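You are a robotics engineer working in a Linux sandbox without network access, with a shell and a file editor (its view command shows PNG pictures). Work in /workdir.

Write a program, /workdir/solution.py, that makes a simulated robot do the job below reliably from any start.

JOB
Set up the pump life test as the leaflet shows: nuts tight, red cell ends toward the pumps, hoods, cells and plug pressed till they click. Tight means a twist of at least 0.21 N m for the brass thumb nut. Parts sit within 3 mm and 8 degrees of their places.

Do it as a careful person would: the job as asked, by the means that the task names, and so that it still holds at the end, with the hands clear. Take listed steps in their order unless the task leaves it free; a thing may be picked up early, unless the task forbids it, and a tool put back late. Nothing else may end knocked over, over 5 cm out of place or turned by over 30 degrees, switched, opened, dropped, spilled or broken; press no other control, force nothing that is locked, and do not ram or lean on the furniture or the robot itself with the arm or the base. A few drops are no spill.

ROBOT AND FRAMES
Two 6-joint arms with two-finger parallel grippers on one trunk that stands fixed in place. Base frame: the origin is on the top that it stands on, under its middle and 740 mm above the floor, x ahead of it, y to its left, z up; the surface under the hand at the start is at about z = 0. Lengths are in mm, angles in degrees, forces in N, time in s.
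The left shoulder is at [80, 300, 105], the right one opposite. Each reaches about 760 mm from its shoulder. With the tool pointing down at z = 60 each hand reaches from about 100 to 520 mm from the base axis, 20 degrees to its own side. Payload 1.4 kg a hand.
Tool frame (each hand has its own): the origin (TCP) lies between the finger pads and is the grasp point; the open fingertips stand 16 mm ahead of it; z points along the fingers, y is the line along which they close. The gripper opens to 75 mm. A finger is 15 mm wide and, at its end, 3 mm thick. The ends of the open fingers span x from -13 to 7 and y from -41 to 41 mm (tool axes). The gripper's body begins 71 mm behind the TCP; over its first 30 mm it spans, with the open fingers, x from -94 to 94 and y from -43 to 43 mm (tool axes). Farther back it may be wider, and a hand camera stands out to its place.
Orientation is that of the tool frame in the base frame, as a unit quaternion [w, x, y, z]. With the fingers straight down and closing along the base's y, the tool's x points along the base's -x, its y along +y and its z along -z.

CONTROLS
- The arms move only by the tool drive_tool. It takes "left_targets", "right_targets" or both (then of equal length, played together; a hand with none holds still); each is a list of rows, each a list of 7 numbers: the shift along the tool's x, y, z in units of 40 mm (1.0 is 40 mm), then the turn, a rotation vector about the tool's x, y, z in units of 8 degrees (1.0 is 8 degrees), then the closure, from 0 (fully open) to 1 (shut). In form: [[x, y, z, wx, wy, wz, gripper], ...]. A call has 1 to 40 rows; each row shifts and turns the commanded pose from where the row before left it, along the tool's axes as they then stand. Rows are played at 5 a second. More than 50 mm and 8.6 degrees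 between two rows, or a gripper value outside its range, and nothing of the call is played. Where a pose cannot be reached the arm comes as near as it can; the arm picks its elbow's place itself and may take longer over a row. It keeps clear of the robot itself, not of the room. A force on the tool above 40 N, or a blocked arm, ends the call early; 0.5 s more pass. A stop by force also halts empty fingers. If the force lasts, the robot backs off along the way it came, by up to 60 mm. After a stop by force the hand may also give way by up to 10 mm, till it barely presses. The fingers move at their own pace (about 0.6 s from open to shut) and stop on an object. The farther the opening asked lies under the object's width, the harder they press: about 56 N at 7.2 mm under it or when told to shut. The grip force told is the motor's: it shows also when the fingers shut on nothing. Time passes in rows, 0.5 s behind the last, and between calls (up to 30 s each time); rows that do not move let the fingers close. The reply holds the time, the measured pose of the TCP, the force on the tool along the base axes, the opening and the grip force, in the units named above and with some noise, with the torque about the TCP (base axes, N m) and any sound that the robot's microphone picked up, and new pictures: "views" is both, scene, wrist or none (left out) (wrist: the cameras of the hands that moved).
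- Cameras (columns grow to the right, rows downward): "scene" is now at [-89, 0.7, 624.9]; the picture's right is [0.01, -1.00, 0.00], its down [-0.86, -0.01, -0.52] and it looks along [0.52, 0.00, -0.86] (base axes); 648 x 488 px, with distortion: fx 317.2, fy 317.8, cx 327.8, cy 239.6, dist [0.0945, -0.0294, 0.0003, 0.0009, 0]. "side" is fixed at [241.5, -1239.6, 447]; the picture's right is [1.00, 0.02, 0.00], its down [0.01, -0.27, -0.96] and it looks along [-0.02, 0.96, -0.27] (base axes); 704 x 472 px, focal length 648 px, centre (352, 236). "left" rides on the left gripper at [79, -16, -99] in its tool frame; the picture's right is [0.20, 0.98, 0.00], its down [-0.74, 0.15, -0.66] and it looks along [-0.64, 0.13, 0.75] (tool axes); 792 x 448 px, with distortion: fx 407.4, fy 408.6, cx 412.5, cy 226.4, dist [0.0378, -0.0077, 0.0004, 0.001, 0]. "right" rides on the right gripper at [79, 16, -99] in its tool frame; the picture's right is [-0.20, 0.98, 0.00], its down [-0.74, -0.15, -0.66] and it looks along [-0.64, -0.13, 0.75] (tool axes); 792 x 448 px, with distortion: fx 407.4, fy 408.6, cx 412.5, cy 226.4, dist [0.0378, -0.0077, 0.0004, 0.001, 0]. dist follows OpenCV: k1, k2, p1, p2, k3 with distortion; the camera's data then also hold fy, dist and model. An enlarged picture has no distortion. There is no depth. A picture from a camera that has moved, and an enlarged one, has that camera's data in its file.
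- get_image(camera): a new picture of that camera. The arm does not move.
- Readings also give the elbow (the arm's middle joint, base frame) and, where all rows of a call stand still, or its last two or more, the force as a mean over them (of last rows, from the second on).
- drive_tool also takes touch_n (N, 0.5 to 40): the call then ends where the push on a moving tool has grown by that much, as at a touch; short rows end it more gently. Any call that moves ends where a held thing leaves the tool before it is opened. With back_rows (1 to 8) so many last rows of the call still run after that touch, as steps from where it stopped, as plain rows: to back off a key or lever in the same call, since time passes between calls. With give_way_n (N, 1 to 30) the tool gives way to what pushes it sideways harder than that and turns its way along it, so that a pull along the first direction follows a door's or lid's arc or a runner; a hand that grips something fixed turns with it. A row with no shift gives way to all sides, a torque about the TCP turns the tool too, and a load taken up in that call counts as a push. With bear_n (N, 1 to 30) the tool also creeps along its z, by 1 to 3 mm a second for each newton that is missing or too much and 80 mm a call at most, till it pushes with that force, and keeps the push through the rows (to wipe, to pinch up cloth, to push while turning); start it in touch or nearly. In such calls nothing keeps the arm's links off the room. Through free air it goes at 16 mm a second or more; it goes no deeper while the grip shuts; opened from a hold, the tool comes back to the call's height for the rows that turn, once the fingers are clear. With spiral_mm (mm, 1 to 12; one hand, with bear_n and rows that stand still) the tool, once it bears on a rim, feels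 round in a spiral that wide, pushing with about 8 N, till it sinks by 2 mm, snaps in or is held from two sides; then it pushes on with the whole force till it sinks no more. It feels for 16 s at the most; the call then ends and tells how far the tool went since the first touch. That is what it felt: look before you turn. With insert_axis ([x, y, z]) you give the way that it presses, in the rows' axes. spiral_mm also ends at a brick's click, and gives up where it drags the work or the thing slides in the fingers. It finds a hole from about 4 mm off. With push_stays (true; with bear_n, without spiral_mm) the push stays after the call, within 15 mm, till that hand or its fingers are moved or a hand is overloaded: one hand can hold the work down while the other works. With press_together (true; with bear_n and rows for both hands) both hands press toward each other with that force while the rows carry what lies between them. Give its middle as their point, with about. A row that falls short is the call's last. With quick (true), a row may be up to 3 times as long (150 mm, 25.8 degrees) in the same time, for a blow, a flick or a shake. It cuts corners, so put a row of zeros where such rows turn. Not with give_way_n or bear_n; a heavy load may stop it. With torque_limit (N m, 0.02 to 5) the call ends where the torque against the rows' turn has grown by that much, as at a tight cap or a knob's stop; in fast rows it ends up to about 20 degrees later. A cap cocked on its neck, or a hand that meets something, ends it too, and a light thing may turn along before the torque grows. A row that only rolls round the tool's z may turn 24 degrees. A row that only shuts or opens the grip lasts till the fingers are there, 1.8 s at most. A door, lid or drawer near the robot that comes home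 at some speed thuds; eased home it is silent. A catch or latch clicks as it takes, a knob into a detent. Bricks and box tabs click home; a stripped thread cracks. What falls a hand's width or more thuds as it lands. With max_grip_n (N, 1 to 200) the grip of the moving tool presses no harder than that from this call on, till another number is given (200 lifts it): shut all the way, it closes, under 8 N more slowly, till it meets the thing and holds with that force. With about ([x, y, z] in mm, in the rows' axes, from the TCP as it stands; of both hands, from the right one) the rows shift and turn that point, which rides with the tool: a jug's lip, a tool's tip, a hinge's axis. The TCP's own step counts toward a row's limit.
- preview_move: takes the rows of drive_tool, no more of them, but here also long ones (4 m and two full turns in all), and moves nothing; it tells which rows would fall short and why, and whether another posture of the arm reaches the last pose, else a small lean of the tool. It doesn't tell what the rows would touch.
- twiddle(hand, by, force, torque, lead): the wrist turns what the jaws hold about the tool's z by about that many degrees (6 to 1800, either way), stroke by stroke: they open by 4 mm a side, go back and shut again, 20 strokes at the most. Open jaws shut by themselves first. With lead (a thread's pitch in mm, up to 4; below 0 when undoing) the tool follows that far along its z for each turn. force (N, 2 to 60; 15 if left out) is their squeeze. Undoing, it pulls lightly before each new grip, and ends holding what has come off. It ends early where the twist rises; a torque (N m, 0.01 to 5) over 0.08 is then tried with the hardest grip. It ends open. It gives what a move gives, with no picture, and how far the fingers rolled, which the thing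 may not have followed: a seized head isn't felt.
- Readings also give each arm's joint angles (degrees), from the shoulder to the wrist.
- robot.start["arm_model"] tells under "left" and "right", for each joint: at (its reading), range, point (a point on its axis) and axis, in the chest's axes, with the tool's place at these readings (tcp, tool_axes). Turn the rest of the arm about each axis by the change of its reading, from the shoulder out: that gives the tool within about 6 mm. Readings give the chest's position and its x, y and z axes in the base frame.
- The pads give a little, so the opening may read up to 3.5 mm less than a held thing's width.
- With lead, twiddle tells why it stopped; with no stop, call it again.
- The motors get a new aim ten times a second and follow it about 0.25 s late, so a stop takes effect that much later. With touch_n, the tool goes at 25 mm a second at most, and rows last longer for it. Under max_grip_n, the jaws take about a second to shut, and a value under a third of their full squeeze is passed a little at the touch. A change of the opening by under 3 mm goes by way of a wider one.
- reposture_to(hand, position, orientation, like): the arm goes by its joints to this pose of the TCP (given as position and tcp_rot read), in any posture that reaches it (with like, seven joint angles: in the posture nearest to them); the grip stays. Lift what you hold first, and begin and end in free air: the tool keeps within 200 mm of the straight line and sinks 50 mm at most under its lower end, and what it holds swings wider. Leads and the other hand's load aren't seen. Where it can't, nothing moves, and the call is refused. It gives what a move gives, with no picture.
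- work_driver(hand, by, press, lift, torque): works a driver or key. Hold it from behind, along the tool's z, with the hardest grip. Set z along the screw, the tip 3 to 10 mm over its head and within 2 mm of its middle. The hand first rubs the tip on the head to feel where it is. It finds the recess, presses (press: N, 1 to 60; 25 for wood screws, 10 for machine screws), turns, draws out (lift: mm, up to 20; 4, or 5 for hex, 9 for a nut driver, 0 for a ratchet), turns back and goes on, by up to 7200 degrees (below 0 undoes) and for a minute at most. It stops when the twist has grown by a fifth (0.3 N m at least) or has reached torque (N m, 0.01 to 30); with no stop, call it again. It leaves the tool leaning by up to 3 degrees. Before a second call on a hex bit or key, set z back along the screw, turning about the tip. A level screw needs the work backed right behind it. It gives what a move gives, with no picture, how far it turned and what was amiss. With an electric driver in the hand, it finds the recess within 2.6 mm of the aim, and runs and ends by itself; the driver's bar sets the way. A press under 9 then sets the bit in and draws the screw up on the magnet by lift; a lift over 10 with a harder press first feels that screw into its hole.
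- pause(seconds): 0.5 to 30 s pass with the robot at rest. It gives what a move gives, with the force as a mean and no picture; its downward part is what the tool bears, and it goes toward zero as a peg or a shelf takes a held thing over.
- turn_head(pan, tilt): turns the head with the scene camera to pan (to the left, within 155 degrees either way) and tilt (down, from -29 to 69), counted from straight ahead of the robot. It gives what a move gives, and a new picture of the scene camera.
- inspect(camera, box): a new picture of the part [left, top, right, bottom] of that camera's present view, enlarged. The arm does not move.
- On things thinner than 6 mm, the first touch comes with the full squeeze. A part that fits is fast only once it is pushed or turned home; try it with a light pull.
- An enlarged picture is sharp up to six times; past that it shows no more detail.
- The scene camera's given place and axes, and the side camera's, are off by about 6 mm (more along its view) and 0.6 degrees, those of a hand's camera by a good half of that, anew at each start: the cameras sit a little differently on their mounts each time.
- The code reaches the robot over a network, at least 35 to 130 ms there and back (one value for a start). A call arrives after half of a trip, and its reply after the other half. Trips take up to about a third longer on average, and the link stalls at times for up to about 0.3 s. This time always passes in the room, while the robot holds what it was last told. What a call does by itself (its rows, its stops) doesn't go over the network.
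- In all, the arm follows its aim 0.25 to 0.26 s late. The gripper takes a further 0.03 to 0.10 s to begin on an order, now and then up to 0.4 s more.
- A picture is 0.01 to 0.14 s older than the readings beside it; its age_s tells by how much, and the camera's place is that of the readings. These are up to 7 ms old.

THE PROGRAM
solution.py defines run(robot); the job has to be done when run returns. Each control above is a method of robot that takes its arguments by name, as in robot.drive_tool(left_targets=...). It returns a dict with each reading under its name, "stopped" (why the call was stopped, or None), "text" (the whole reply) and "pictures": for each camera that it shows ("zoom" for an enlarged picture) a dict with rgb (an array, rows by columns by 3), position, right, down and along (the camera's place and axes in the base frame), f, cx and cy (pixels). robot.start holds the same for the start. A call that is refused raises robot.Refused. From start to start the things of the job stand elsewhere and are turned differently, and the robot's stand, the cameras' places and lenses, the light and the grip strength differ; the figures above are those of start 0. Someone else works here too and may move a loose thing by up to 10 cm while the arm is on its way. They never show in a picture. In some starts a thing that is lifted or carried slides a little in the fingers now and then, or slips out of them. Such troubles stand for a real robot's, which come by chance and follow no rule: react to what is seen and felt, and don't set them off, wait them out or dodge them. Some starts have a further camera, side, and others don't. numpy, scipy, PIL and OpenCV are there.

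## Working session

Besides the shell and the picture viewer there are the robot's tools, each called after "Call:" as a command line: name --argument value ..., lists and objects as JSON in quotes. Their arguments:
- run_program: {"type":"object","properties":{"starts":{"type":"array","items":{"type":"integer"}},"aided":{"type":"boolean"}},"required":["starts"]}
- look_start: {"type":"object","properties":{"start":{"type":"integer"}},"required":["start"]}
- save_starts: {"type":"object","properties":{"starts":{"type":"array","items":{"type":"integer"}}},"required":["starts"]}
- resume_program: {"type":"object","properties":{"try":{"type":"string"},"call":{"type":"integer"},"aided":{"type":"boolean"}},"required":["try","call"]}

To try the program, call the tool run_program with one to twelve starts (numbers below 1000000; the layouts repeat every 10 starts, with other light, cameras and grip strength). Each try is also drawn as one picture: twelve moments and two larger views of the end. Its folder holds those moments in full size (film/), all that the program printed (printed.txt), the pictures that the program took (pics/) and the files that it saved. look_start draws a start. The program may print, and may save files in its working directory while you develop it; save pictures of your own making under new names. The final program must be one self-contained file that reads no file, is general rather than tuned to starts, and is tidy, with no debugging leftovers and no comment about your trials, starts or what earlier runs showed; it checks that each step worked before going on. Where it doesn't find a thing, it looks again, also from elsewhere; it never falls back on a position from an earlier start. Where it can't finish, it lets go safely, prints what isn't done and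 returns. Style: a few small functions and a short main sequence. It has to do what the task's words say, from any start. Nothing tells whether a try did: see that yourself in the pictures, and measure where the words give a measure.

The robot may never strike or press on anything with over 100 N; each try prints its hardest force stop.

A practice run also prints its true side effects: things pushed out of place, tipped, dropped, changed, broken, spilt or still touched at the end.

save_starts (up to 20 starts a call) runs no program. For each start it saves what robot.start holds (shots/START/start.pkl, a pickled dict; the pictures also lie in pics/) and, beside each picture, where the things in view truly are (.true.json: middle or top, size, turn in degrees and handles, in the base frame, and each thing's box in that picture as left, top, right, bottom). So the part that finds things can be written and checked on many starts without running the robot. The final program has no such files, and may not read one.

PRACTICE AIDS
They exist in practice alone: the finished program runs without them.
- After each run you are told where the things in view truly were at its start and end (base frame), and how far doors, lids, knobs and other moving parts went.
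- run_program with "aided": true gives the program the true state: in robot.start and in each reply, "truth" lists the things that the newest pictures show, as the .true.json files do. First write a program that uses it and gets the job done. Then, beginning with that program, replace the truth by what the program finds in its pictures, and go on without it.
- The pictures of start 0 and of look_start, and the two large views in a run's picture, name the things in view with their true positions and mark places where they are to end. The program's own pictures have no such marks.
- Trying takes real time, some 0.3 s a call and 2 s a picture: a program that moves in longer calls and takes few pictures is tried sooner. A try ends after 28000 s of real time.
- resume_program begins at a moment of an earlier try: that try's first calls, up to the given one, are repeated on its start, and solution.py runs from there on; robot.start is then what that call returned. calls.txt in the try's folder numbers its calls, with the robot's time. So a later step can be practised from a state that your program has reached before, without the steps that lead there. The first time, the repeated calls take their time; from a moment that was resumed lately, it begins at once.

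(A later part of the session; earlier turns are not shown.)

```bash
cd /workdir && cat src/h_job.py
```

```text
# ---------------------------------------------------------------- handling

def best_opening(arm, part, hand):
    """The opening that keeps the fingers farthest from a part and from its neighbours."""
    gaps = part.kind.width + np.arange(7, 17, 3)
    return min(gaps, key=lambda gap: arm.strain([hand], 0, gap, arm.bench.solids())[0])


def grip(arm, part, hand):
    """Close the fingers on a part. Where they meet its tray go a little higher, where nothing, lower."""
    opening = best_opening(arm, part, hand)
    for attempt in range(3):
        arm.set_fingers(opening)
        if attempt == 0:
            arm.settle(raised(hand, headroom(part.kind)), along=5)
            arm.glide(raised(hand, 1))
        arm.settle(hand)
        arm.set_fingers(0, 40)
        note("gripped", part.kind.name, arm.gap, arm.squeeze, change_to(arm.hand, hand))  #DEV
        excess = arm.gap + 1 - part.kind.width
        if abs(excess) < 2:
            arm.bench.parts.remove(part)
            arm.load, arm.hold = part, inv(arm.hand) @ part.pose
            arm.hold[1, 3] = 0
            return
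        hand = raised(hand, 1.8 * np.sign(excess))
    raise Failed(f"the fingers missed the {part.kind.name}")


def take(arm, part, grasp):
    """Look where the part is now, and grip it."""
    for doubt in (12, 4, 4):
        over = raised(part.pose @ grasp, headroom(part.kind))
        arm.opening = best_opening(arm, part, part.pose @ grasp)
        arm.reach(arm.model.joints(over))
        arm.bench.refind(arm.look(), part, doubt)
        shift = norm((part.pose @ grasp - over)[:2, 3])
        if shift > 15:
            raise Failed(f"the {part.kind.name} has been moved")
        if shift < 4:
            break
    grip(arm, part, part.pose @ grasp)


def lift(arm):
    start, part = arm.hand, arm.load
    for height in (18, 28):
        arm.glide(raised(start, height))
        if arm.hand[2, 3] > start[2, 3] + 6:
            return
    arm.load = None
    arm.bench.parts.append(part)
    raise Failed(f"the {part.kind.name} does not come up")


def line_up(arm, goal):
    """Bring the load near a pose, and see where it and the fixture truly are."""
    arm.reach(arm.model.joints(goal @ inv(arm.hold)))
    for _ in range(3):
        view = arm.look()
        arm.check_drift(view)
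        arm.check_hold(view)
        miss = change_to(goal, arm.hand @ arm.hold)
        note("line up", miss)  #DEV
        if norm(miss[:2]) < 3.5 and norm(miss[3:]) < 1.5:
            return
        arm.glide(goal @ inv(arm.hold))
        arm.swing_out(arm.joints_for(goal @ inv(arm.hold)))
    if norm(change_to(goal, arm.hand @ arm.hold)[:3]) > 6:
        raise Failed(f"the {arm.load.kind.name} has run into something")


def press(arm, goal, till_click=False):
    """Push the load down, ever harder, till it is home. Tells whether it got there."""
    hand, foot = goal @ inv(arm.hold), arm.hold[:3, 3]
    if arm.hand[2, 3] > hand[2, 3] + 2:
        arm.glide(hand, 4)
    for force in (5, 9, 13, 17, 22) if till_click else (5, 9, 13):
        arm.push(hand, foot, [force - 2, force, force])
        above = arm.hand[2, 3] - hand[2, 3]
        home = arm.clicks and above < 5 if till_click else above < 2.5
        if home:
            break
    if force > 5:
        arm.push(hand, foot, [4])
    note("PRESSED", arm.load.kind.name, home, force, change_to(arm.hand @ arm.hold, goal))  #DEV
    return home


def insert(arm, goal):
    """Bring the load into its seat. Where it catches, lift it and try a little aside."""
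    kind = arm.load.kind
    rise = kind.depth + HOVER - kind.mouth
    for attempt in range(14):
        if attempt % 2 == 0:
            line_up(arm, raised(goal, kind.depth + HOVER))
        hand = raised(goal, kind.mouth) @ inv(arm.hold)
        to_wrist = bearing(apply(hand, WRIST) - goal[:3, 3])  # a touch bends the hand the other way
        aside = [0.5, 0, 0] + turn(UP * attempt * 137) @ [0.5 * attempt ** 0.5 * (attempt > 1), 0, 0]
        hand = pose(turn(UP * to_wrist) @ aside) @ hand
        arm.clicks = 0
        sunk = arm.dip(hand, apply(arm.hold, kind.marks), rise - 1, 8)
        note("DIP", kind.name, attempt, sunk, change_to(arm.hand @ arm.hold, goal))  #DEV
        if (sunk > 2.2 or arm.clicks) and press(arm, raised(goal, kind.thread), kind.clicks):
            return
        arm.look()  #DEV
        arm.glide(raised(hand, rise), 6)
    raise Failed(f"the {kind.name} does not go into its place")


def release(arm, opening):
    """Open the fingers without pulling at what they hold."""
    arm.load = None
    arm.move([arm.joints])
    arm.set_fingers(opening)


def let_go(arm, kind):
    hand = arm.hand
    release(arm, kind.width + 9)
    arm.glide(raised(hand, headroom(kind)))


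def put_down(arm, spot):
    part = arm.load
    line_up(arm, raised(spot, 10 + HOVER))
    if not press(arm, spot):
        raise Failed(f"something is in the way of the {part.kind.name}")
    part.pose = spot
    arm.bench.parts.append(part)
    let_go(arm, part.kind)


# ---------------------------------------------------------------- nuts

TIGHT = 0.48  # N m as the motors tell it: the 0.21 asked for, the joints' friction and a margin
RUNNING_GRIP = 30  # light enough to slip before the thread is harmed


def yaw_round(arm, goal):
    return bearing((inv(goal) @ arm.hand)[:3, 1]) - 90


def wind(arm, goal, yaws, push=0, **options):
    """Turn the hand round a nut's axis through these yaws. Tells whether the nut stopped it."""
    postures = [arm.joints_for(raised(goal, 2) @ NUT.grasp(yaw, 0)) for yaw in yaws]
    stop = arm.play(arm.aims([joints + lead_for(joints, PAD, -UP * push) for joints in postures]),
                    quick=True, **options)
    if stop and "torque" not in stop and "left the tool" not in stop:
        raise Failed(f"the {arm.name} arm was stopped: {stop}")
    return bool(stop)


def stroke_yaws(arm, goal):
    """The yaws round a nut that the wrist allows, clockwise, and the index of the present one."""
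    now = yaw_round(arm, goal)
    yaws = np.array([yaw for yaw in now - arm.joints[5] + np.arange(132, -133, -11)
                     if leeway(arm.joints_for(goal @ NUT.grasp(yaw, 0))) > 3])
    if len(yaws) < 6:
        raise Failed(f"the {arm.name} wrist cannot turn the nut")
    return yaws, np.argmin(abs(yaws - now))


def regrip(arm, goal, share, force):
    """Let go of the nut and grip it anew, at that share of a stroke."""
    release(arm, NUT.width + 11)
    yaws, now = stroke_yaws(arm, goal)
    first = int(share * len(yaws))
    wind(arm, goal, np.linspace(yaws[now], yaws[first], 2 + abs(now - first) // 2))
    arm.settle(raised(goal, 2) @ NUT.grasp(yaws[first], 0), across=2.5, along=2)
    arm.set_fingers(0, force)
    if abs(arm.gap - NUT.width) > 4:
        raise Failed("the nut is not on its stud")


def tighten(arm, goal):
    """Turn the nut in small steps with a hard grip. Tells whether the twist came well over the one asked."""
    regrip(arm, goal, 0.35, 200)
    start = yaw_round(arm, goal)
    for angle in range(3, 70, 3):
        if wind(arm, goal, [start - angle] * 4):
            break
        note("tighten", angle, arm.torque, arm.gap)  #DEV
        if arm.torque[2] > TIGHT:
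            return True
    return False


def screw(arm, goal):
    """Run the nut down its stud till it meets the bar, then tighten it."""
    arm.set_fingers(0, RUNNING_GRIP)
    for stroke in range(22):
        yaws, now = stroke_yaws(arm, goal)
        met = wind(arm, goal, yaws[now:], push=3, torque_limit=0.15)
        note("stroke", stroke, len(yaws[now:]), met, change_to(arm.hand, goal)[:3], arm.torque, arm.force, arm.gap)  #DEV
        if (met or arm.torque[2] > 0.3 or stroke > 13) and tighten(arm, goal):
            return
        regrip(arm, goal, 0, RUNNING_GRIP)
    raise Failed("the nut does not get tight")


# ---------------------------------------------------------------- the job

def seat(arm, goal):
    """Bring the gripped part home, let go, and see that it stays there."""
    kind, bench = arm.load.kind, arm.bench
    if kind.thread and norm((arm.load.pose - goal)[:2, 3]) < 5:
        goal = level(arm.load.pose, goal[2, 3])
    else:
        lift(arm)
        insert(arm, goal)
    if kind.thread:
        screw(arm, goal)
    let_go(arm, kind)
    view = arm.look()
    arm.check_drift(view)
    fit = fit_part(view, kind, goal, 1, bench.things(), depth=5)
    note("SEATED", kind.name, fit.support, change_to(fit.pose, goal), fit.count)  #DEV
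    if fit.support < 0.24 or fit.pose[2, 3] > goal[2, 3] + 4.5:
        bench.parts.append(Part(kind, goal))
        raise Failed(f"the {kind.name} is not seen to sit in its place")
    bench.fill_seat(kind)


def carry_out(move):
    arm = move.arm
    arm.tried.append(move.part.pose @ move.grasp)
    take(arm, move.part, move.grasp)
    arm.tried.append(move.goal @ move.grasp)
    try:
        if move.final:
            seat(arm, move.goal)
            arm.tried.clear()
        else:
            lift(arm)
            put_down(arm, move.goal)
    except Failed:
        arm.bench.upset.add(move.part.kind)
        raise
    arm.park()


def back_off(arm):
    """Open the fingers unless they carry a part, and raise the hand a little."""
    if not arm.load and arm.opening == 0:
        release(arm, arm.gap + 12)
    for _ in range(3):
        posture = arm.above(arm.hand, 30)
        if arm.hand[2, 3] > 130 or posture is None:
            return
        arm.glide(arm.model.tool(posture))
        if effort(arm.joints, posture) < 0.5:
            break
        arm.aim = arm.joints
    arm.swing_out(arm.joints)


def set_aside(arm):
    """Put the load, if there is one, down wherever that is easiest."""
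    part, bench = arm.load, arm.bench
    if not part:
        return
    grasp = inv(arm.hold)
    tilt = 90 if tilt_of(grasp) < 118 else 0
    rests = [part.pose] if part.kind is BAR else rests_for(part.kind, grasp, free_spots(bench, part), tilt)
    best = rests[arm.strain([rest @ grasp for rest in rests], 20, part.kind.width + 5, bench.solids()).argmin()]
    arm.tried.append(best @ grasp)
    put_down(arm, best)


def withdraw(arm):
    """After a failed step: get the hand free and empty, and park it."""
    for step in (back_off, set_aside, set_aside, Arm.park, set_aside, Arm.park):
        try:
            step(arm)
        except (Failed, arm.robot.Refused) as trouble:
            print(f"While withdrawing, {trouble}.")
            note("FAILED withdraw", trouble)  #DEV


def look_round(arms, point, turns):
    """Pictures of a point from these directions, or others, by the nearer hand unless it is at that arm's foot."""
    near, far = arms[::1 if point[1] > 0 else -1]
    own = [(near, far, yaw, 0) for yaw in (*turns, -80, 80, -108, 108)]
    across = [(far, near, yaw, 30) for yaw in (*turns, -28, 28)]
    options = own + across if norm(off_foot(pose(point))) > 170 else across + own
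    wanted = len(turns)
    for arm, other, yaw, lean in options:
        posture = arm.viewpoint(point, bearing(point - arm.model.foot[:3, 3]) + yaw, lean, point[2] + 70)
        if wanted and posture is not None:
            other.park()
            with contextlib.suppress(Failed):
                view = arm.look_from(posture)
                arm.check_drift(view)
                wanted -= 1
                yield view


def examine(arms, part, spread):
    """Look at a part from three sides to see how it lies. Tells whether it is there."""
    kind, bench = part.kind, arms[0].bench
    views = list(look_round(arms, kind.middle(part.pose), (-55, 0, 55)))
    frame = resting_pose(views, kind, part.pose, spread, bench.trays + bench.things(part))
    if frame is not None:
        part.lie(frame)
    note("EXAMINED", kind.name, len(views), frame is not None, kind.middle(part.pose), part.pose[:3, 2], part.stray)  #DEV
    return frame is not None


def find_fallen(kind, arms, bench, overviews):
    """Look for the missing parts of a kind in the next seat, near where one was last held, then all over."""
    goal = bench.next_seat(kind)
    frame = pose_in_seat(list(look_round(arms, goal[:3, 3], (-30, 0, 30))), kind, goal, bench.things())
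    note("IN SEAT", frame is not None and change_to(frame, goal))  #DEV
    if frame is not None:
        bench.parts.append(Part(kind, frame))
        bench.parts[-1].lie(frame)
    places = [*bench.last_held, *box((190, 370), (-220, 0, 220), [0])]
    views = itertools.chain(overviews, (view for place in places for view in look_round(arms, place, (-40, 40))))
    examined = []
    while bench.lacks(kind) and (view := next(views, None)):
        limit = len(examined) + 3
        for fit in stray_sightings(view, kind, bench.trays + bench.things(), bench.known(kind)):
            middle = kind.middle(fit.pose)
            if bench.lacks(kind) and len(examined) < limit and all(norm(middle - other) > 12 for other in examined):
                note("stray", fit.support, fit.count, middle, fit.pose[:3, 2])  #DEV
                examined.append(middle)
                bench.parts.append(Part(kind, fit.pose))
                if not examine(arms, bench.parts[-1], fit.spread()):
                    bench.parts.pop()


def search(kind, arms, bench):
    """Find the loose parts, and of this kind also those that may have fallen."""
    overviews = bench.survey()
    for part in bench.loose(kind):
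        if kind in bench.upset and all(norm(part.pose[:3, 3] - place) > 8 for place in bench.first_places):
            examine(arms, part, np.eye(6) * 16)
    if bench.lacks(kind):
        find_fallen(kind, arms, bench, overviews)
    for arm in arms:
        arm.park()


def fit_all(kind, arms, bench):
    """Seat all parts of a kind. After a failed step, clear the hands and begin anew with a look."""
    failures = 0
    for _ in range(24):
        try:
            checkpoint(arms, bench)  #DEV
            search(kind, arms, bench)
            move = next_move(arms, bench, kind)
            note("MOVE", kind.name, move.arm.name, move.final, move.cost, move.part.pose[:3, 3], move.goal[:3, 3], "lean", np.degrees(np.arcsin(-move.grasp[2, 0])))  #DEV
            carry_out(move)
        except (Failed, bench.robot.Refused) as trouble:
            note("FAILED", trouble, [f.name for f in traceback.extract_tb(trouble.__traceback__)])  #DEV
            for arm in arms:
                withdraw(arm)
            failures += 1
            if failures > 7:
                raise
            print(f"Trying again, as {trouble}.")
        if not bench.open_seats[kind]:
            return
    raise Failed(f"a {kind.name} cannot be brought to its place")


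def prepare(robot, bench):
    """Clear the head camera's view, find the fixture and the parts, and calibrate the arms."""
    arms = [Arm(robot, bench, name) for name in ("left", "right")]
    for arm in arms:
        rising = [arm.above(arm.hand, height) for height in (15, 30, 50, 70)]
        arm.move(paced([arm.aim, *rising, PARKED * [arm.side, 1, 1, 1, 1, 1]]))
    bench.find_fixture()
    bench.survey()
    bench.note_layout()
    for arm in arms:
        arm.calibrate()
        arm.park()
    return arms


def run(robot):
    bench = Bench(robot)
    try:
        arms = prepare(robot, bench)
        for kind in KINDS:
            fit_all(kind, arms, bench)
        print("The pump life test is set up.")
    except (Failed, robot.Refused) as trouble:
        note("GIVEUP", trouble)  #DEV
        left = ", ".join(f"{len(seats)} {kind.name}" for kind, seats in bench.open_seats.items() if seats)
        print(f"Stopped, as {trouble}. Not fitted: {left}.")
    if bench.fixture is not None: bench.look(bench.fixture[:3, 3] + [30, 0, 30], 170)  #DEV
    note("ALLDONE", {k.name: len(v) for k, v in bench.open_seats.items() if v})  #DEV
```

```bash
cd /workdir && cat src/f_bench.py; cat exp/off.py; ls exp
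```

```text
# ---------------------------------------------------------------- the bench

def blobs(view, mask, height, least, most):
    """The patches of a mask with an area in that range, as level poses with x along their length."""
    mask = cv2.morphologyEx(mask.astype(np.uint8) * view.valid, cv2.MORPH_OPEN, np.ones((2, 2), np.uint8))
    _, labels, stats, middles = cv2.connectedComponentsWithStats(mask)
    depths = apply(inv(view.pose), view.at_height(middles, height))[:, 2]
    areas = stats[:, cv2.CC_STAT_AREA] * (depths / view.f) ** 2
    for label in np.flatnonzero((depths > 0) & (least < areas) & (areas < most)):
        points = view.at_height(np.argwhere(labels == label)[:, ::-1], height)
        length = np.linalg.eigh(np.cov(points[:, :2].T))[1][:, 1]
        yield pose(points.mean(0), turn(UP * bearing(length)))


def fit_part(view, kind, guess, doubt, blockers=(), depth=0.05):
    """Fit an upright part that is within doubt mm of a guess, and within depth mm of its height."""
    reach = doubt * view.f / norm(view.pose[:3, 3] - guess[:3, 3])
    return Fit(view, guess, kind.pieces, [doubt, doubt, depth, 0.05, 0.05, 0.05 if kind.round else 5], reach, blockers)


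def sightings(view, kind):
    """Fits of the parts of a kind that rest in view."""
    height, least, most = kind.patch
    guesses = []
    for mask in kind.masks(*cv2.split(view.rgb)):
        for blob in blobs(view, mask, kind.rests[0] + height, least, most):
            if all(norm(blob[:2, 3] - guess[:2, 3]) > 4 for guess in guesses):
                guesses += [spun(level(blob, kind.rests[0]), yaw) for yaw in ((0, 180) if kind is CELL else [0])]
    fits = [fit_part(view, kind, guess, 14) for guess in guesses]
    return [fit for fit in fits if fit.support > (0.62 if kind is CELL else 0.67)]


def stray_sightings(view, kind, solids, known):
    """Fits of parts of a kind that lie anyhow among the solids, but for those at the known poses."""
    _, least, most = kind.patch
    fits, seen = [], []
    for mask, floor in itertools.product(kind.masks(*cv2.split(view.rgb)), (20, 60, 105)):
        for blob in blobs(view, mask, floor, least / 3, most * 1.5):
            place = blob[:3, 3]
            support = distances(np.array([[*place, 10]]), solids)[0]
            if -16 < support < 25 and all(norm(place - other) > 8 for other in seen):
                seen.append(place)
                reach = 16 * view.f / norm(view.pose[:3, 3] - place)
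                fits += [Fit(view, guess, kind.pieces, [12, 12, 8, 10, 10, 12], reach, solids)
                         for guess in kind.falls(raised(blob, -5))]
    fits = [fit for fit in fits if fit.support > 0.6 and lies_free(kind, fit.pose, solids, 12)
            and fit.count > max(20, 0.45 * len(outline(view, fit.pose, kind.pieces)[0]))
            and all(view.apart(kind.middle(fit.pose), kind.middle(frame)) > 7 for frame in known)]
    return sorted(fits, key=lambda fit: -fit.merit)


def follow(views, kind, guess, spread, solids):
    """Fits of a part in those of the views that show it, each beginning where the last one ended."""
    for view in views:
        fit = Fit(view, guess, kind.pieces, spread, 30, solids)
        note("examine", fit.support, fit.count, fit.pose[:3, 3], fit.pose[:3, 2], change_to(fit.pose, guess))  #DEV
        if fit.support > 0.5 and fit.count > 15:
            guess, spread = fit.pose, fit.spread()
            yield fit


def agreed_pose(series, support):
    """The outcome of the best series of two fits or more, of which one has that support, or None."""
    series = [fits for fits in series if len(fits) > 1 and max(fit.support for fit in fits) > support]
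    return max(series, key=lambda fits: sum(fit.merit for fit in fits))[-1].pose if series else None


def resting_pose(views, kind, guess, spread, solids):
    """How a part near a guess lies, judged by views from several sides, or None if they show none."""
    fits = list(follow(views, kind, guess, spread, solids))
    if fits:
        guess, spread = fits[-1].pose, fits[-1].spread()
    length = guess[:3, 2 if kind.round else 0]
    guesses = kind.falls(pose(kind.middle(guess), turn(UP * bearing(length))))
    spread = spread + np.diag([3, 3, 3, 10, 10, 12]) ** 2
    series = [fits, *(list(follow(views, kind, guess, spread, solids)) for guess in guesses)]
    return agreed_pose([fits for fits in series if fits and lies_free(kind, fits[-1].pose, solids, 9)], 0.65)


def pose_in_seat(views, kind, seat, solids):
    """How a part has got into a seat, straight or askew, or None if the views show none there."""
    guesses = [seat, *(nudged(seat, np.r_[UP * tilt / 4, turn(UP * yaw) @ [tilt, 0, 0]])
                       for tilt in (20, 42) for yaw in range(0, 360, 30))]
    return agreed_pose([list(follow(views, kind, guess, [3, 3, 4, 6, 6, 3], solids)) for guess in guesses], 0.55)


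def lies_free(kind, frame, solids, gap):
    """Whether a part at that pose would be within a gap of the table or the solids, and not sunk in them."""
    points = apply(frame, np.r_[kind.bulk, (kind.bulk + kind.bulk.mean(0)) / 2])
    return -3.5 < distances(np.c_[points, np.zeros(len(points))], solids).min() < gap


def fit_fixture(view):
    """The best match of the fixture to any four red terminals in a row."""
    fits = []
    for mask in PLUG.masks(*cv2.split(view.rgb)):
        reds = np.array([blob[:3, 3] for blob in blobs(view, mask, 26, 120, 700)])
        for left, right in itertools.permutations(reds, 2):
            four = np.linspace(left, right, 4)
            if (left[1] > right[1] and abs(norm(left - right) - 150) < 12
                    and norm(four[:, None] - reds, axis=2).min(1).max() < 6):
                guess = pose(four.mean(0), turn(UP * (bearing(left - right) - 90))) @ pose([5, 0, -26])
                fits.append(Fit(view, guess, FIXTURE, [15, 15, 15, 1.5, 1.5, 2], 15))
    return max((fit for fit in fits if fit.support > 0.45), key=lambda fit: fit.support, default=None)


def colour_balance(fits):
    """Gains that make the fixture's plate a medium grey."""
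    spots = box((-50, -30, -10, 70), (-100, -50, 0, 50, 100), [12])
    seen = []
    for fit in fits:
        points = apply(fit.pose, spots)
        pixels = fit.view.project(points)
        free = fit.view.shows(pixels)
        for frame, pieces in [(fit.pose, FIXTURE), *fit.view.blockers]:
            free &= ~hidden(fit.view.pose[:3, 3], points, frame, pieces)
        seen += list(fit.view.colours(pixels[None])[0][free])
    return 120 / np.median(seen, 0)


class Bench:
    """What stands where on the table, and the head camera that watches it."""

    def __init__(self, robot):
        self.robot = robot
        self.overview = View(robot.start["pictures"]["scene"])
        self.balance, self.correction = 1.0, np.eye(4)
        self.fixture = None
        self.assembly = list(FIXTURE)  # with the parts that are seated on it
        self.parts = []  # the loose ones
        self.trays, self.first_places = [], []
        self.upset = set()  # the kinds of which a part may have fallen
        self.last_held = []  # the place over which a hand last had a part
        self.open_seats = {kind: list(kind.seats) for kind in KINDS}

    def solids(self, without=None):
        return [(pose(), ROBOT), *self.trays, *self.things(without)]

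    def things(self, without=None):
        return [(self.fixture, [LEAFLET, *self.assembly]),
                *[(part.pose, part.kind.pieces) for part in self.parts if part is not without]]

    def loose(self, kind):
        return [part for part in self.parts if part.kind is kind]

    def known(self, kind):
        """The poses of the seated and the loose parts of a kind."""
        filled = kind.seats[:len(kind.seats) - len(self.open_seats[kind])]
        return [self.fixture @ seat for seat in filled] + [part.pose for part in self.loose(kind)]

    def lacks(self, kind):
        return len(self.loose(kind)) < len(self.open_seats[kind])

    def next_seat(self, kind):
        return self.fixture @ self.open_seats[kind][0]

    def fill_seat(self, kind):
        seat = self.open_seats[kind].pop(0)
        self.assembly += [Piece(apply(seat, piece.points), piece.cue, piece.faces is not None) for piece in kind.pieces]

    def look(self, middle, radius):
        """An enlarged picture of the head camera round a point."""
        pixels = self.overview.project(apply(inv(self.correction), lathe([(radius, 0)]) + middle))
        low, high = np.maximum(pixels.min(0), 0), np.minimum(pixels.max(0), self.overview.size)
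        reply = self.robot.inspect(camera="scene", box=[int(v) for v in (*low, *high)])
        view = View(reply["pictures"]["zoom"], self.balance)
        view.pose = self.correction @ view.stated
        note_view(view, self)  #DEV
        return view

    def find_fixture(self):
        """Find the fixture, and by it the error in the head camera's place."""
        for pan in (0, 10, -10):
            if pan:
                self.overview = View(self.robot.turn_head(pan=pan, tilt=56)["pictures"]["scene"])
            rough = fit_fixture(self.look([300, 10 * pan, 0], 270))
            fit = rough and fit_fixture(self.look(rough.pose[:3, 3], 170))
            if fit:
                self.fixture = level(fit.pose)
                self.correction = self.fixture @ inv(fit.pose)
                self.balance = colour_balance([fit])
                note("fixture", fit.support, change_to(fit.pose, np.eye(4)), self.balance)  #DEV
                return
        raise Failed("the fixture was not found")

    def survey(self):
        """Find the upright loose parts anew. Gives the pictures."""
        views = [self.look(middle, 260) for middle in ([400, 0, 0], [290, 200, 0], [290, -200, 0])]
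        seen = [(kind, fit) for kind in KINDS if self.open_seats[kind]
                for view in views for fit in sightings(view, kind)]
        self.parts = []
        for kind, fit in sorted(seen, key=lambda pair: -pair[1].merit):
            middle = np.r_[fit.pose[:2, 3], 0, 0] + [[0, 0, 6, 0], [0, 0, fit.pose[2, 3] + 3, 0]]
            if distances(middle, [(pose(), ROBOT), *self.things()], -50).min() > 4:
                self.parts.append(Part(kind, level(fit.pose, kind.rests[0])))
        note("parts", [(p.kind.name, *p.pose[:2, 3].round().astype(int).tolist()) for p in self.parts])  #DEV
        return views

    def note_layout(self):
        """Remember where the parts stand, and the trays under them, which are square to the fixture."""
        self.first_places = [part.pose[:3, 3] for part in self.parts]
        self.trays = [(pose(level(part.pose)[:3, 3], self.fixture[:3, :3]), part.kind.tray)
                      for part in self.parts if part.kind.tray]

    def refind(self, view, part, doubt):
        """Correct a part's pose by a close picture of it, unless other things hide it."""
        kind, others = part.kind, self.things(part)
        if len(outline(view, part.pose, kind.pieces, others)[0]) < 25:
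            return
        if part.stray:
            fit = Fit(view, part.pose, kind.pieces, [1.5, 1.5, 0.5, 1, 1, 2], 15, others + self.trays)
        else:
            ray = part.pose[:3, 3] - self.overview.pose[:3, 3]
            axes = np.c_[np.diag([1, 1, 0.3, 0.05, 0.05, 3]), np.r_[ray / norm(ray) * doubt, 0, 0, 0]]
            rough = Fit(view, part.pose, kind.pieces, axes @ axes.T, 2.7 * doubt, others).pose
            height = min(kind.rests, key=lambda rest: abs(rest - rough[2, 3]))
            guess = level(pose(view.at_height(view.project(rough[:3, 3]), height), rough[:3, :3]), height)
            fit = fit_part(view, kind, guess, 3, others)
        note("refind", kind.name, fit.support, fit.count, "moved", change_to(fit.pose, part.pose), "z", (fit.pose if part.stray else rough)[2, 3])  #DEV
        if fit.support < 0.38 or fit.count < 15:
            raise Failed(f"the {kind.name} is no longer where it was")
        part.pose = fit.pose


import glob
for f in sorted(glob.glob('/workdir/src/[a-z]_*.py')): exec(compile(open(f).read(),f,'exec'))
exec(open('/workdir/exp/dev.py').read())
def note(*a): pass
def note_view(*a): pass
def note_reply(*a): pass
def pieces(P): return [Piece(*p[1:]) for p in P]
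def records(run):
    out=[]; f=open(run+'/views.pkl','rb')
    while True:
        try: out.append(pickle.load(f))
        except EOFError: break
    for name in ('zoom','left','right'):
        files=[p for p in sorted(glob.glob(f'{run}/pics/*_{name}.png'),key=lambda p:int(p.split('/')[-1].split('_')[0])) if '/000_' not in p]
        rs=[r for r in out if r['name']==name]
        files=files[-len(rs):] if rs else []
        for r,p in zip(rs,files): r['file']=p; r['n']=int(p.split('/')[-1].split('_')[0])
    return out
def view_of(r):
    v=View(load(r['file']),r['balance']); v.pose=r['pose']; v.rec=r
    if r['mount'] is not None:
        v.hand=r['pose']@inv(r['mount']); _,rims,roots=finger_pieces(r['gap']); v.blockers=[(v.hand,rims+roots)]
    return v
def truth(s):
    return json.load(open(f'/workdir/shots/{s%10}/pics/000_scene.true.json'))['things']

class Rb:
    start=pickle.load(open('/workdir/shots/0/start.pkl','rb')); n=0
    def preview_move(**k): Rb.n+=1; assert len(list(k.values())[0])<=40; return dict(text='every row is in reach')
K={k.name:k for k in KINDS}
def bench_at(r):
    b=Bench(Rb); b.fixture=r['fixture']
    for n,c in r['seats'].items():
        while len(b.open_seats[K[n]])>c: b.fill_seat(K[n])
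    b.parts=[Part(K[n],p) for n,p in r['parts']]
    b.trays=[(b.fixture@pose([160,0,0]),BAR.tray)]+[(b.fixture@pose([x,y,0]),PUMP.tray) for x in (80,140) for y in (220,280)]
    return b
def parked_arms(b):
    arms=[Arm(Rb,b,n) for n in ('left','right')]
    for a in arms: a.aim=a.joints=PARKED*[a.side,1,1,1,1,1]; a.opening=50
    return arms
age.py
arm0.py
askew.py
askew2.py
brk.py
cam0.py
det.py
dev.py
ends.py
ends2.py
exam1.py
extreme.py
foot1.py
fric.py
fric2.py
fx1.py
fx2.py
geo.py
geo2.py
geo3.py
geo4.py
h_drop.py
h_lash.py
h_step.py
hold1.py
kin0.py
light.py
light2.py
look1.py
nutrange.py
off.py
ov1.py
path1.py
path2.py
plan0.py
plan1.py
plan2.py
ref1.py
right1.py
right2.py
right3.py
see.py
seen.py
self0.py
self1.py
self2.py
self3.py
self4.py
shapes0.py
sock1.py
stray1.py
stray2.py
stray3.py
survey.py
survey2.py
tune1.py
tune2.py
```

```bash
cd /workdir && ls runs/036_start274 runs/036_start274/film && cat runs/036_start274/printed.txt && cat exp/foot1.py && cat src/b_shapes.py
```

```text
runs/036_start274:
calls.txt
film
film.png
pics
printed.txt
solution.py

runs/036_start274/film:
00_0s.png
01_21s.png
02_45s.png
03_66s.png
04_95s.png
05_114s.png
06_152s.png
07_178s.png
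08_225s.png
09_266s.png
10_327s.png
11_381s.png
Trying again, as the socket is no longer where it was.
Trying again, as no socket can be gripped.
Trying again, as no socket can be gripped.
Trying again, as no socket can be gripped.
Trying again, as no socket can be gripped.
Trying again, as no socket can be gripped.
Trying again, as no socket can be gripped.
Stopped, as no socket can be gripped. Not fitted: 1 socket, 4 pump, 1 bar, 2 nut, 4 hood, 4 cell, 1 plug.
exec(open('/workdir/exp/off.py').read())
r=[r for r in records('runs/019_start231') if r['call']==230][0]; b=bench_at(r); arms=parked_arms(b)
S=pickle.load(open('runs/019_start231/states.pkl','rb')); s=S[min(S)]
for a,d in zip(arms,s['arms']): a.model.adopt(d['errors']); print(d['errors'][:6],d['errors'][12:18])
p=b.loose(SOCKET)[0]; k=SOCKET
for a,leans,yaws in ((arms[0],(-10,-15,-22,-26,-30,-36,-42),range(-30,100,15)),(arms[1],(32,40,46,50,55),range(45,130,15))):
  print(a.name,list(yaws))
  for lean in leans:
    line='%4d '%lean
    for yaw in yaws:
        h=pose(p.pose[:3,3])@k.grasp(yaw,lean); way=[a.model.joints(raised(h,z)) for z in (0,12,24)]
        room=a.room(way,42,b.solids(p),table=-4).min(0)
        line+='| L%3.0f R%3.0f(%2d) S%3.0f '%(min(map(leeway,way)),room[:-1].min(),room[:-1].argmin(),room[-1])
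    print(line)
# ---------------------------------------------------------------- shapes

# Colour cues: weights on red, green and blue whose sum is larger inside an outline than outside.
LIGHT = np.array([0.5, 0.3, 0.2])
DARK = np.array([-0.1, -0.35, -0.55])
RED = np.array([0.7, -0.7, 0.0])
WARM = np.array([0.7, 0.0, -0.7])
YELLOW = np.array([-0.7, 1.5, -0.9])
GREEN = np.array([-0.7, 1.0, -0.5])
BLUE = np.array([-0.6, 0.1, 0.6])
GREY = np.array([0.8, 0.0, -0.4])


class Piece:
    """A convex piece of a thing. With a cue its outline is looked for; if solid it blocks."""

    def __init__(self, points, cue=None, solid=True):
        self.points, self.cue = np.array(points, float), cue
        self.middle = self.points.mean(0)
        self.radius = norm(self.points - self.middle, axis=1).max()
        self.faces = np.unique(ConvexHull(self.points).equations.round(4), axis=0) if solid else None

    def hull(self):
        """Points spread over its sides, from its first end face to its last."""
        first, last = np.split(self.points, 2) if len(self.points) == 8 else (self.points[:36:4], self.points[-36::4])
        return np.linspace(first, last, 2 + int(norm(first[0] - last[0]) / 12)).reshape(-1, 3)


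def box(xs, ys, zs):
    return np.array(list(itertools.product(xs, ys, zs)), float)


def lathe(profile, x=0, y=0):
    """Points on upright circles, each given as (radius, height)."""
    angles = np.radians(np.arange(0, 360, 10))
    return np.concatenate([np.c_[x + r * np.cos(angles), y + r * np.sin(angles), np.full(36, z)]
                           for r, z in profile])


# The fixture's frame lies under the middle of its plate, x from the cell holders to the pumps.
STATIONS, POSTS, PUMP_ROW, PIN = (75, 25, -25, -75), (124, -124), 40, (-40, -124)


def fixture_pieces():
    pieces = [Piece(box((-79.7, 79.9), (-149.8, 149.8), (0, 11.8)), GREY),
              Piece(lathe([(13, 12), (13, 14.6)], *PIN), DARK),
              Piece(lathe([(4.8, 14.6), (4.8, 23.6), (2.8, 25.6)], *PIN), WARM)]
    for y in STATIONS:
        sides = (y - 11, y + 11)
        pieces += [Piece(np.r_[box((-9.8, 1.8), sides, (12, 27.2)), box((-7.8, 1.8), sides, [29.2])], RED),
                   Piece(box((-67, -9.8), sides, (12, 14.6)), DARK),
                   Piece(box((-67, -63), sides, (12, 29)), DARK),
                   Piece(lathe([(21.3, 17.3)], PUMP_ROW, y), LIGHT, solid=False)]
        pieces += [Piece(box(xs, (y + 7.5 * s, y + 11 * s), (12, 25)))
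                   for s in (1, -1) for xs in ((-67, -53), (-19, -9.8))]
    for y in POSTS:
        pieces += [Piece(lathe([(9, 12), (9, 80)], PUMP_ROW, y)),
                   Piece(lathe([(9, 80)], PUMP_ROW, y), GREY, solid=False),
                   Piece(lathe([(4, 80), (4, 103.5), (2.5, 105)], PUMP_ROW, y))]
    return pieces


def finger_pieces(gap):
    """The fingers in the tool frame."""
    tip = np.r_[box((6.2, -4.8), (-0.1, 2.6), [14.1]), box([6.35], (-0.1, 6.3), [-6.85]),
                box([-23.3], (-0.1, 4), [-6.85])]
    rim = np.r_[box((7, -6), (-0.7, 3.5), [15]), box((7.5, -25), (-0.7, 7.5), [-7])]
    root = np.r_[box((8, -26), (-1, 8), [-5]), box((10, -80), (-1, 27), (-48, -80))]
    return [[Piece((points + [0, gap / 2, 0]) * [1, side, 1], cue) for side in (1, -1)]
            for points, cue in ((tip, DARK), (rim, None), (root, None))]


FIXTURE = fixture_pieces()
LEAFLET = Piece(np.r_[box((212, 400), (-150, 300), [0]), box([400], (-150, 300), [265])])  # behind the fixture
ROBOT = [Piece(np.r_[lathe([(55, 0)]), lathe([(30, 400)], -80)]),  # the head's mast and the arms' feet
         *[Piece(lathe([(40, 0), (40, 75)], 60, y)) for y in (300, -300)],
         *[Piece(box((24, 96), (y - 100, y + 100), (0, 8))) for y in (300, -300)]]
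PAD = np.array([-1.0, 0.0, 9.0])  # the point between the fingertips that grips


@dataclass(eq=False)
class Kind:
    """A sort of part. Its frame lies under its middle, a cell's on its axis; lengths run along x."""
    name: str
    pieces: list
    masks: Callable  # from red, green and blue to masks, one of which shows its coloured patch
    patch: tuple  # that patch's height, and its least and greatest area
    width: float  # between the fingers
    tips: float  # how far down the fingertips reach
    seats: list  # its places on the fixture
    depth: float  # how high above such a place it is clear of everything
    mouth: float  # how high above it the close fit begins
    rests: tuple = (0, 12)  # the heights at which it may wait, the usual one first
    round: bool = True
    leans: tuple = (22, 32, 12, 0, -15, -28, 40, -35, -40)  # of the fingers that grip it, the best first
    clicks: bool = False
    thread: float = 0  # how far it is screwed down
    weight: float = 0.3
    tray: tuple = ()  # what it stands in at first

    def __post_init__(self):
        self.bulk = np.concatenate([piece.hull() for piece in self.pieces if piece.faces is not None])
        self.height = self.bulk[:, 2].max()
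        marked = next(piece.points for piece in self.pieces if piece.cue is not None)
        self.centre = (marked.min(0) + marked.max(0)) / 2
        self.marks = np.zeros((1, 3)) if self.round else np.outer([0.9, -0.9], [self.bulk[:, 0].max(), 0, 0])

    def grasp(self, yaw, lean):
        """The hand's pose in the part's frame."""
        axes = attitude(yaw, lean)
        lowest = ((box((6.2, -4.8), [0], [14.1]) - PAD) @ axes[2]).min()
        return pose(UP * (self.tips - lowest) - axes @ PAD, axes)

    def middle(self, frame):
        return apply(frame, self.centre)

    def falls(self, frame):
        """The poses in which it may have come to lie with its middle at a level pose."""
        if self.round:
            tilts = (45, 90) if self.thread else [90]
            turns = [(0, 0), (0, 180), *itertools.product(range(0, 360, 30), tilts)]
        else:
            turns = itertools.product((0, 180), (-15, 0, 15))
        return [spun(frame, yaw) @ pose(axes=turn([0, tilt, 0])) @ pose(-self.centre) for yaw, tilt in turns]

    def resting(self, axes, spot):
        """The pose with these axes in which it touches the table, its middle over a spot."""
        bulk = self.bulk @ axes.T
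        return pose([*(spot[:2] - bulk.mean(0)[:2]), -bulk[:, 2].min()], axes)


@dataclass(eq=False)
class Part:
    kind: Kind
    pose: np.ndarray
    stray: bool = False  # it does not stand as usual, but as it fell

    def lie(self, frame):
        """Take on a pose that was seen, set flat if that is how it stands."""
        if self.kind is CELL:
            frame = frame @ pose(axes=turn([-bearing(frame[2, [2, 1]]), 0, 0]))
        rest = min(self.kind.rests, key=lambda height: abs(height - frame[2, 3]))
        self.stray = tilt_of(frame) > 8 or abs(rest - frame[2, 3]) > 2
        self.pose = frame if self.stray else level(frame, rest)


def row(x, ys, z, yaw=0):
    return [pose([x, y, z], turn(UP * yaw)) for y in ys]


SOCKET = Kind(
    "socket",
    [Piece(lathe([(16.4, 0), (17, 9), (17, 25.7)]), DARK), Piece(lathe([(12.7, 25.9)]), -LIGHT, solid=False)],
    lambda r, g, b: [(r < level) & (b < 1.35 * r + 6) & (r < 1.5 * b + 6) for level in (22, 36, 85)],
    patch=(15, 300, 2200), width=34, tips=10, seats=row(PUMP_ROW, STATIONS[::-1], 12), depth=6, mouth=6)
PUMP = Kind(
    "pump",
    [Piece(lathe([(12, 0), (12, 22.3)])), Piece(lathe([(12.3, 22.3), (12.3, 32.8)]), GREEN),
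     Piece(lathe([(12.3, 32.8), (12.5, 51.9)]), LIGHT), Piece(lathe([(12.5, 51.9), (12.5, 53.9)]), DARK),
     Piece(lathe([(12.5, 53.9), (12.5, 61)]), LIGHT), Piece(lathe([(8, 61), (8, 94)]))],
    lambda r, g, b: [(g > (1 + lead) * r) & (g > (1 + 0.6 * lead) * b) for lead in (0.6, 0.3)],
    patch=(27, 60, 600), width=24.5, tips=39, seats=row(PUMP_ROW, STATIONS[::-1], 18), depth=20, mouth=20,
    rests=(8, 0), tray=(Piece(box((-30, 30), (-30, 30), (0, 6))), Piece(lathe([(17, 6), (17, 23)]))))
BAR = Kind(
    "bar",
    [Piece(box((-137.8, 137.8), (-20.8, 20.8), (0, 6.7)), WARM),
     *[Piece(lathe([(19.1, 6.7), (19.1, 11.8)], x), -WARM) for x in STATIONS],
     *[Piece(lathe([(4.5, 6.9)], x), -WARM, solid=False) for x in POSTS]],
    lambda r, g, b: [cv2.morphologyEx(np.uint8((r > ratio * g) & (g > ratio * b)), cv2.MORPH_CLOSE, np.ones((9, 9)))
                     for ratio in (1.55, 1.3)],
    patch=(7, 5000, 16000), width=42, tips=-3, seats=row(PUMP_ROW, [0], 80, 90), depth=35, mouth=25,
    rests=(14, 0), round=False, leans=(22, 30, 38, 46), weight=3.0,
    tray=(Piece(box((-28, 28), (-100, 100), (0, 6))),
          *[Piece(box((-24, 24), (y - 4, y + 4), (6, 14))) for y in (50, -50)]))
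NUT = Kind(
    "nut",
    [Piece(lathe([(8.8, 0), (8.8, 5.1)])), Piece(lathe([(14, 5.1), (14, 15)]), YELLOW),
     *[Piece(lathe([(4.2, z)]), -YELLOW, solid=False) for z in (15.2, -0.2)]],
    lambda r, g, b: [(g > ratio * b) & (r > g) & (r < 1.6 * g) for ratio in (1.8, 1.4)],
    patch=(15, 250, 1300), width=28, tips=4, seats=row(PUMP_ROW, POSTS, 87), depth=18, mouth=18,
    thread=7.5, leans=(0, 12, 24, -15, -28, 38, -35, 45))
HOOD = Kind(
    "hood",
    [Piece(lathe([(14.55, 0), (14.55, 42.8)]), LIGHT), Piece(lathe([(14.6, 42.8), (14.6, 47.8), (12.4, 50)]), GREY)],
    lambda r, g, b: [np.minimum(r, b) > level for level in range(85, 240, 15)],
    patch=(45, 300, 2200), width=29, tips=28, seats=row(PUMP_ROW, STATIONS, 87), depth=26, mouth=5,
    clicks=True)
CELL = Kind(
    "cell",
    [Piece(np.roll(lathe(profile), 1, 1), cue, solid=len(profile) > 1) for profile, cue in (
        ([(7.1, -24.9), (7.1, 14.9)], BLUE), ([(7.1, 14.9), (7.1, 24.2)], RED),
        ([(6.7, 24.4)], BLUE), ([(4.9, 24.4)], -BLUE))],
    lambda r, g, b: [b - r > level for level in (60, 80, 100)],
    patch=(0, 200, 900), width=14.3, tips=-2.8, seats=row(-36, STATIONS, 21.8), depth=15, mouth=13,
    rests=(13.2, 7.2, 19.2), round=False, leans=(26, 32, 20, 10, 0, -15, -28), clicks=True)
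PLUG = Kind(
    "plug",
    [Piece(lathe([(11, 0), (11, 21.8), (8.8, 24)]), RED), Piece(lathe([(5.3, -0.2)]), -RED, solid=False)],
    lambda r, g, b: [(r > ratio * np.maximum(g, 0.87 * b)) & (r > 50) & (g - b < 0.3 * r / ratio)
                     for ratio in (2.3, 1.8, 1.5)],
    patch=(14, 200, 1000), width=22, tips=7, seats=row(PIN[0], PIN[1:], 14.6), depth=11, mouth=11,
    clicks=True)
KINDS = (SOCKET, PUMP, BAR, NUT, HOOD, CELL, PLUG)  # in the leaflet's order
```

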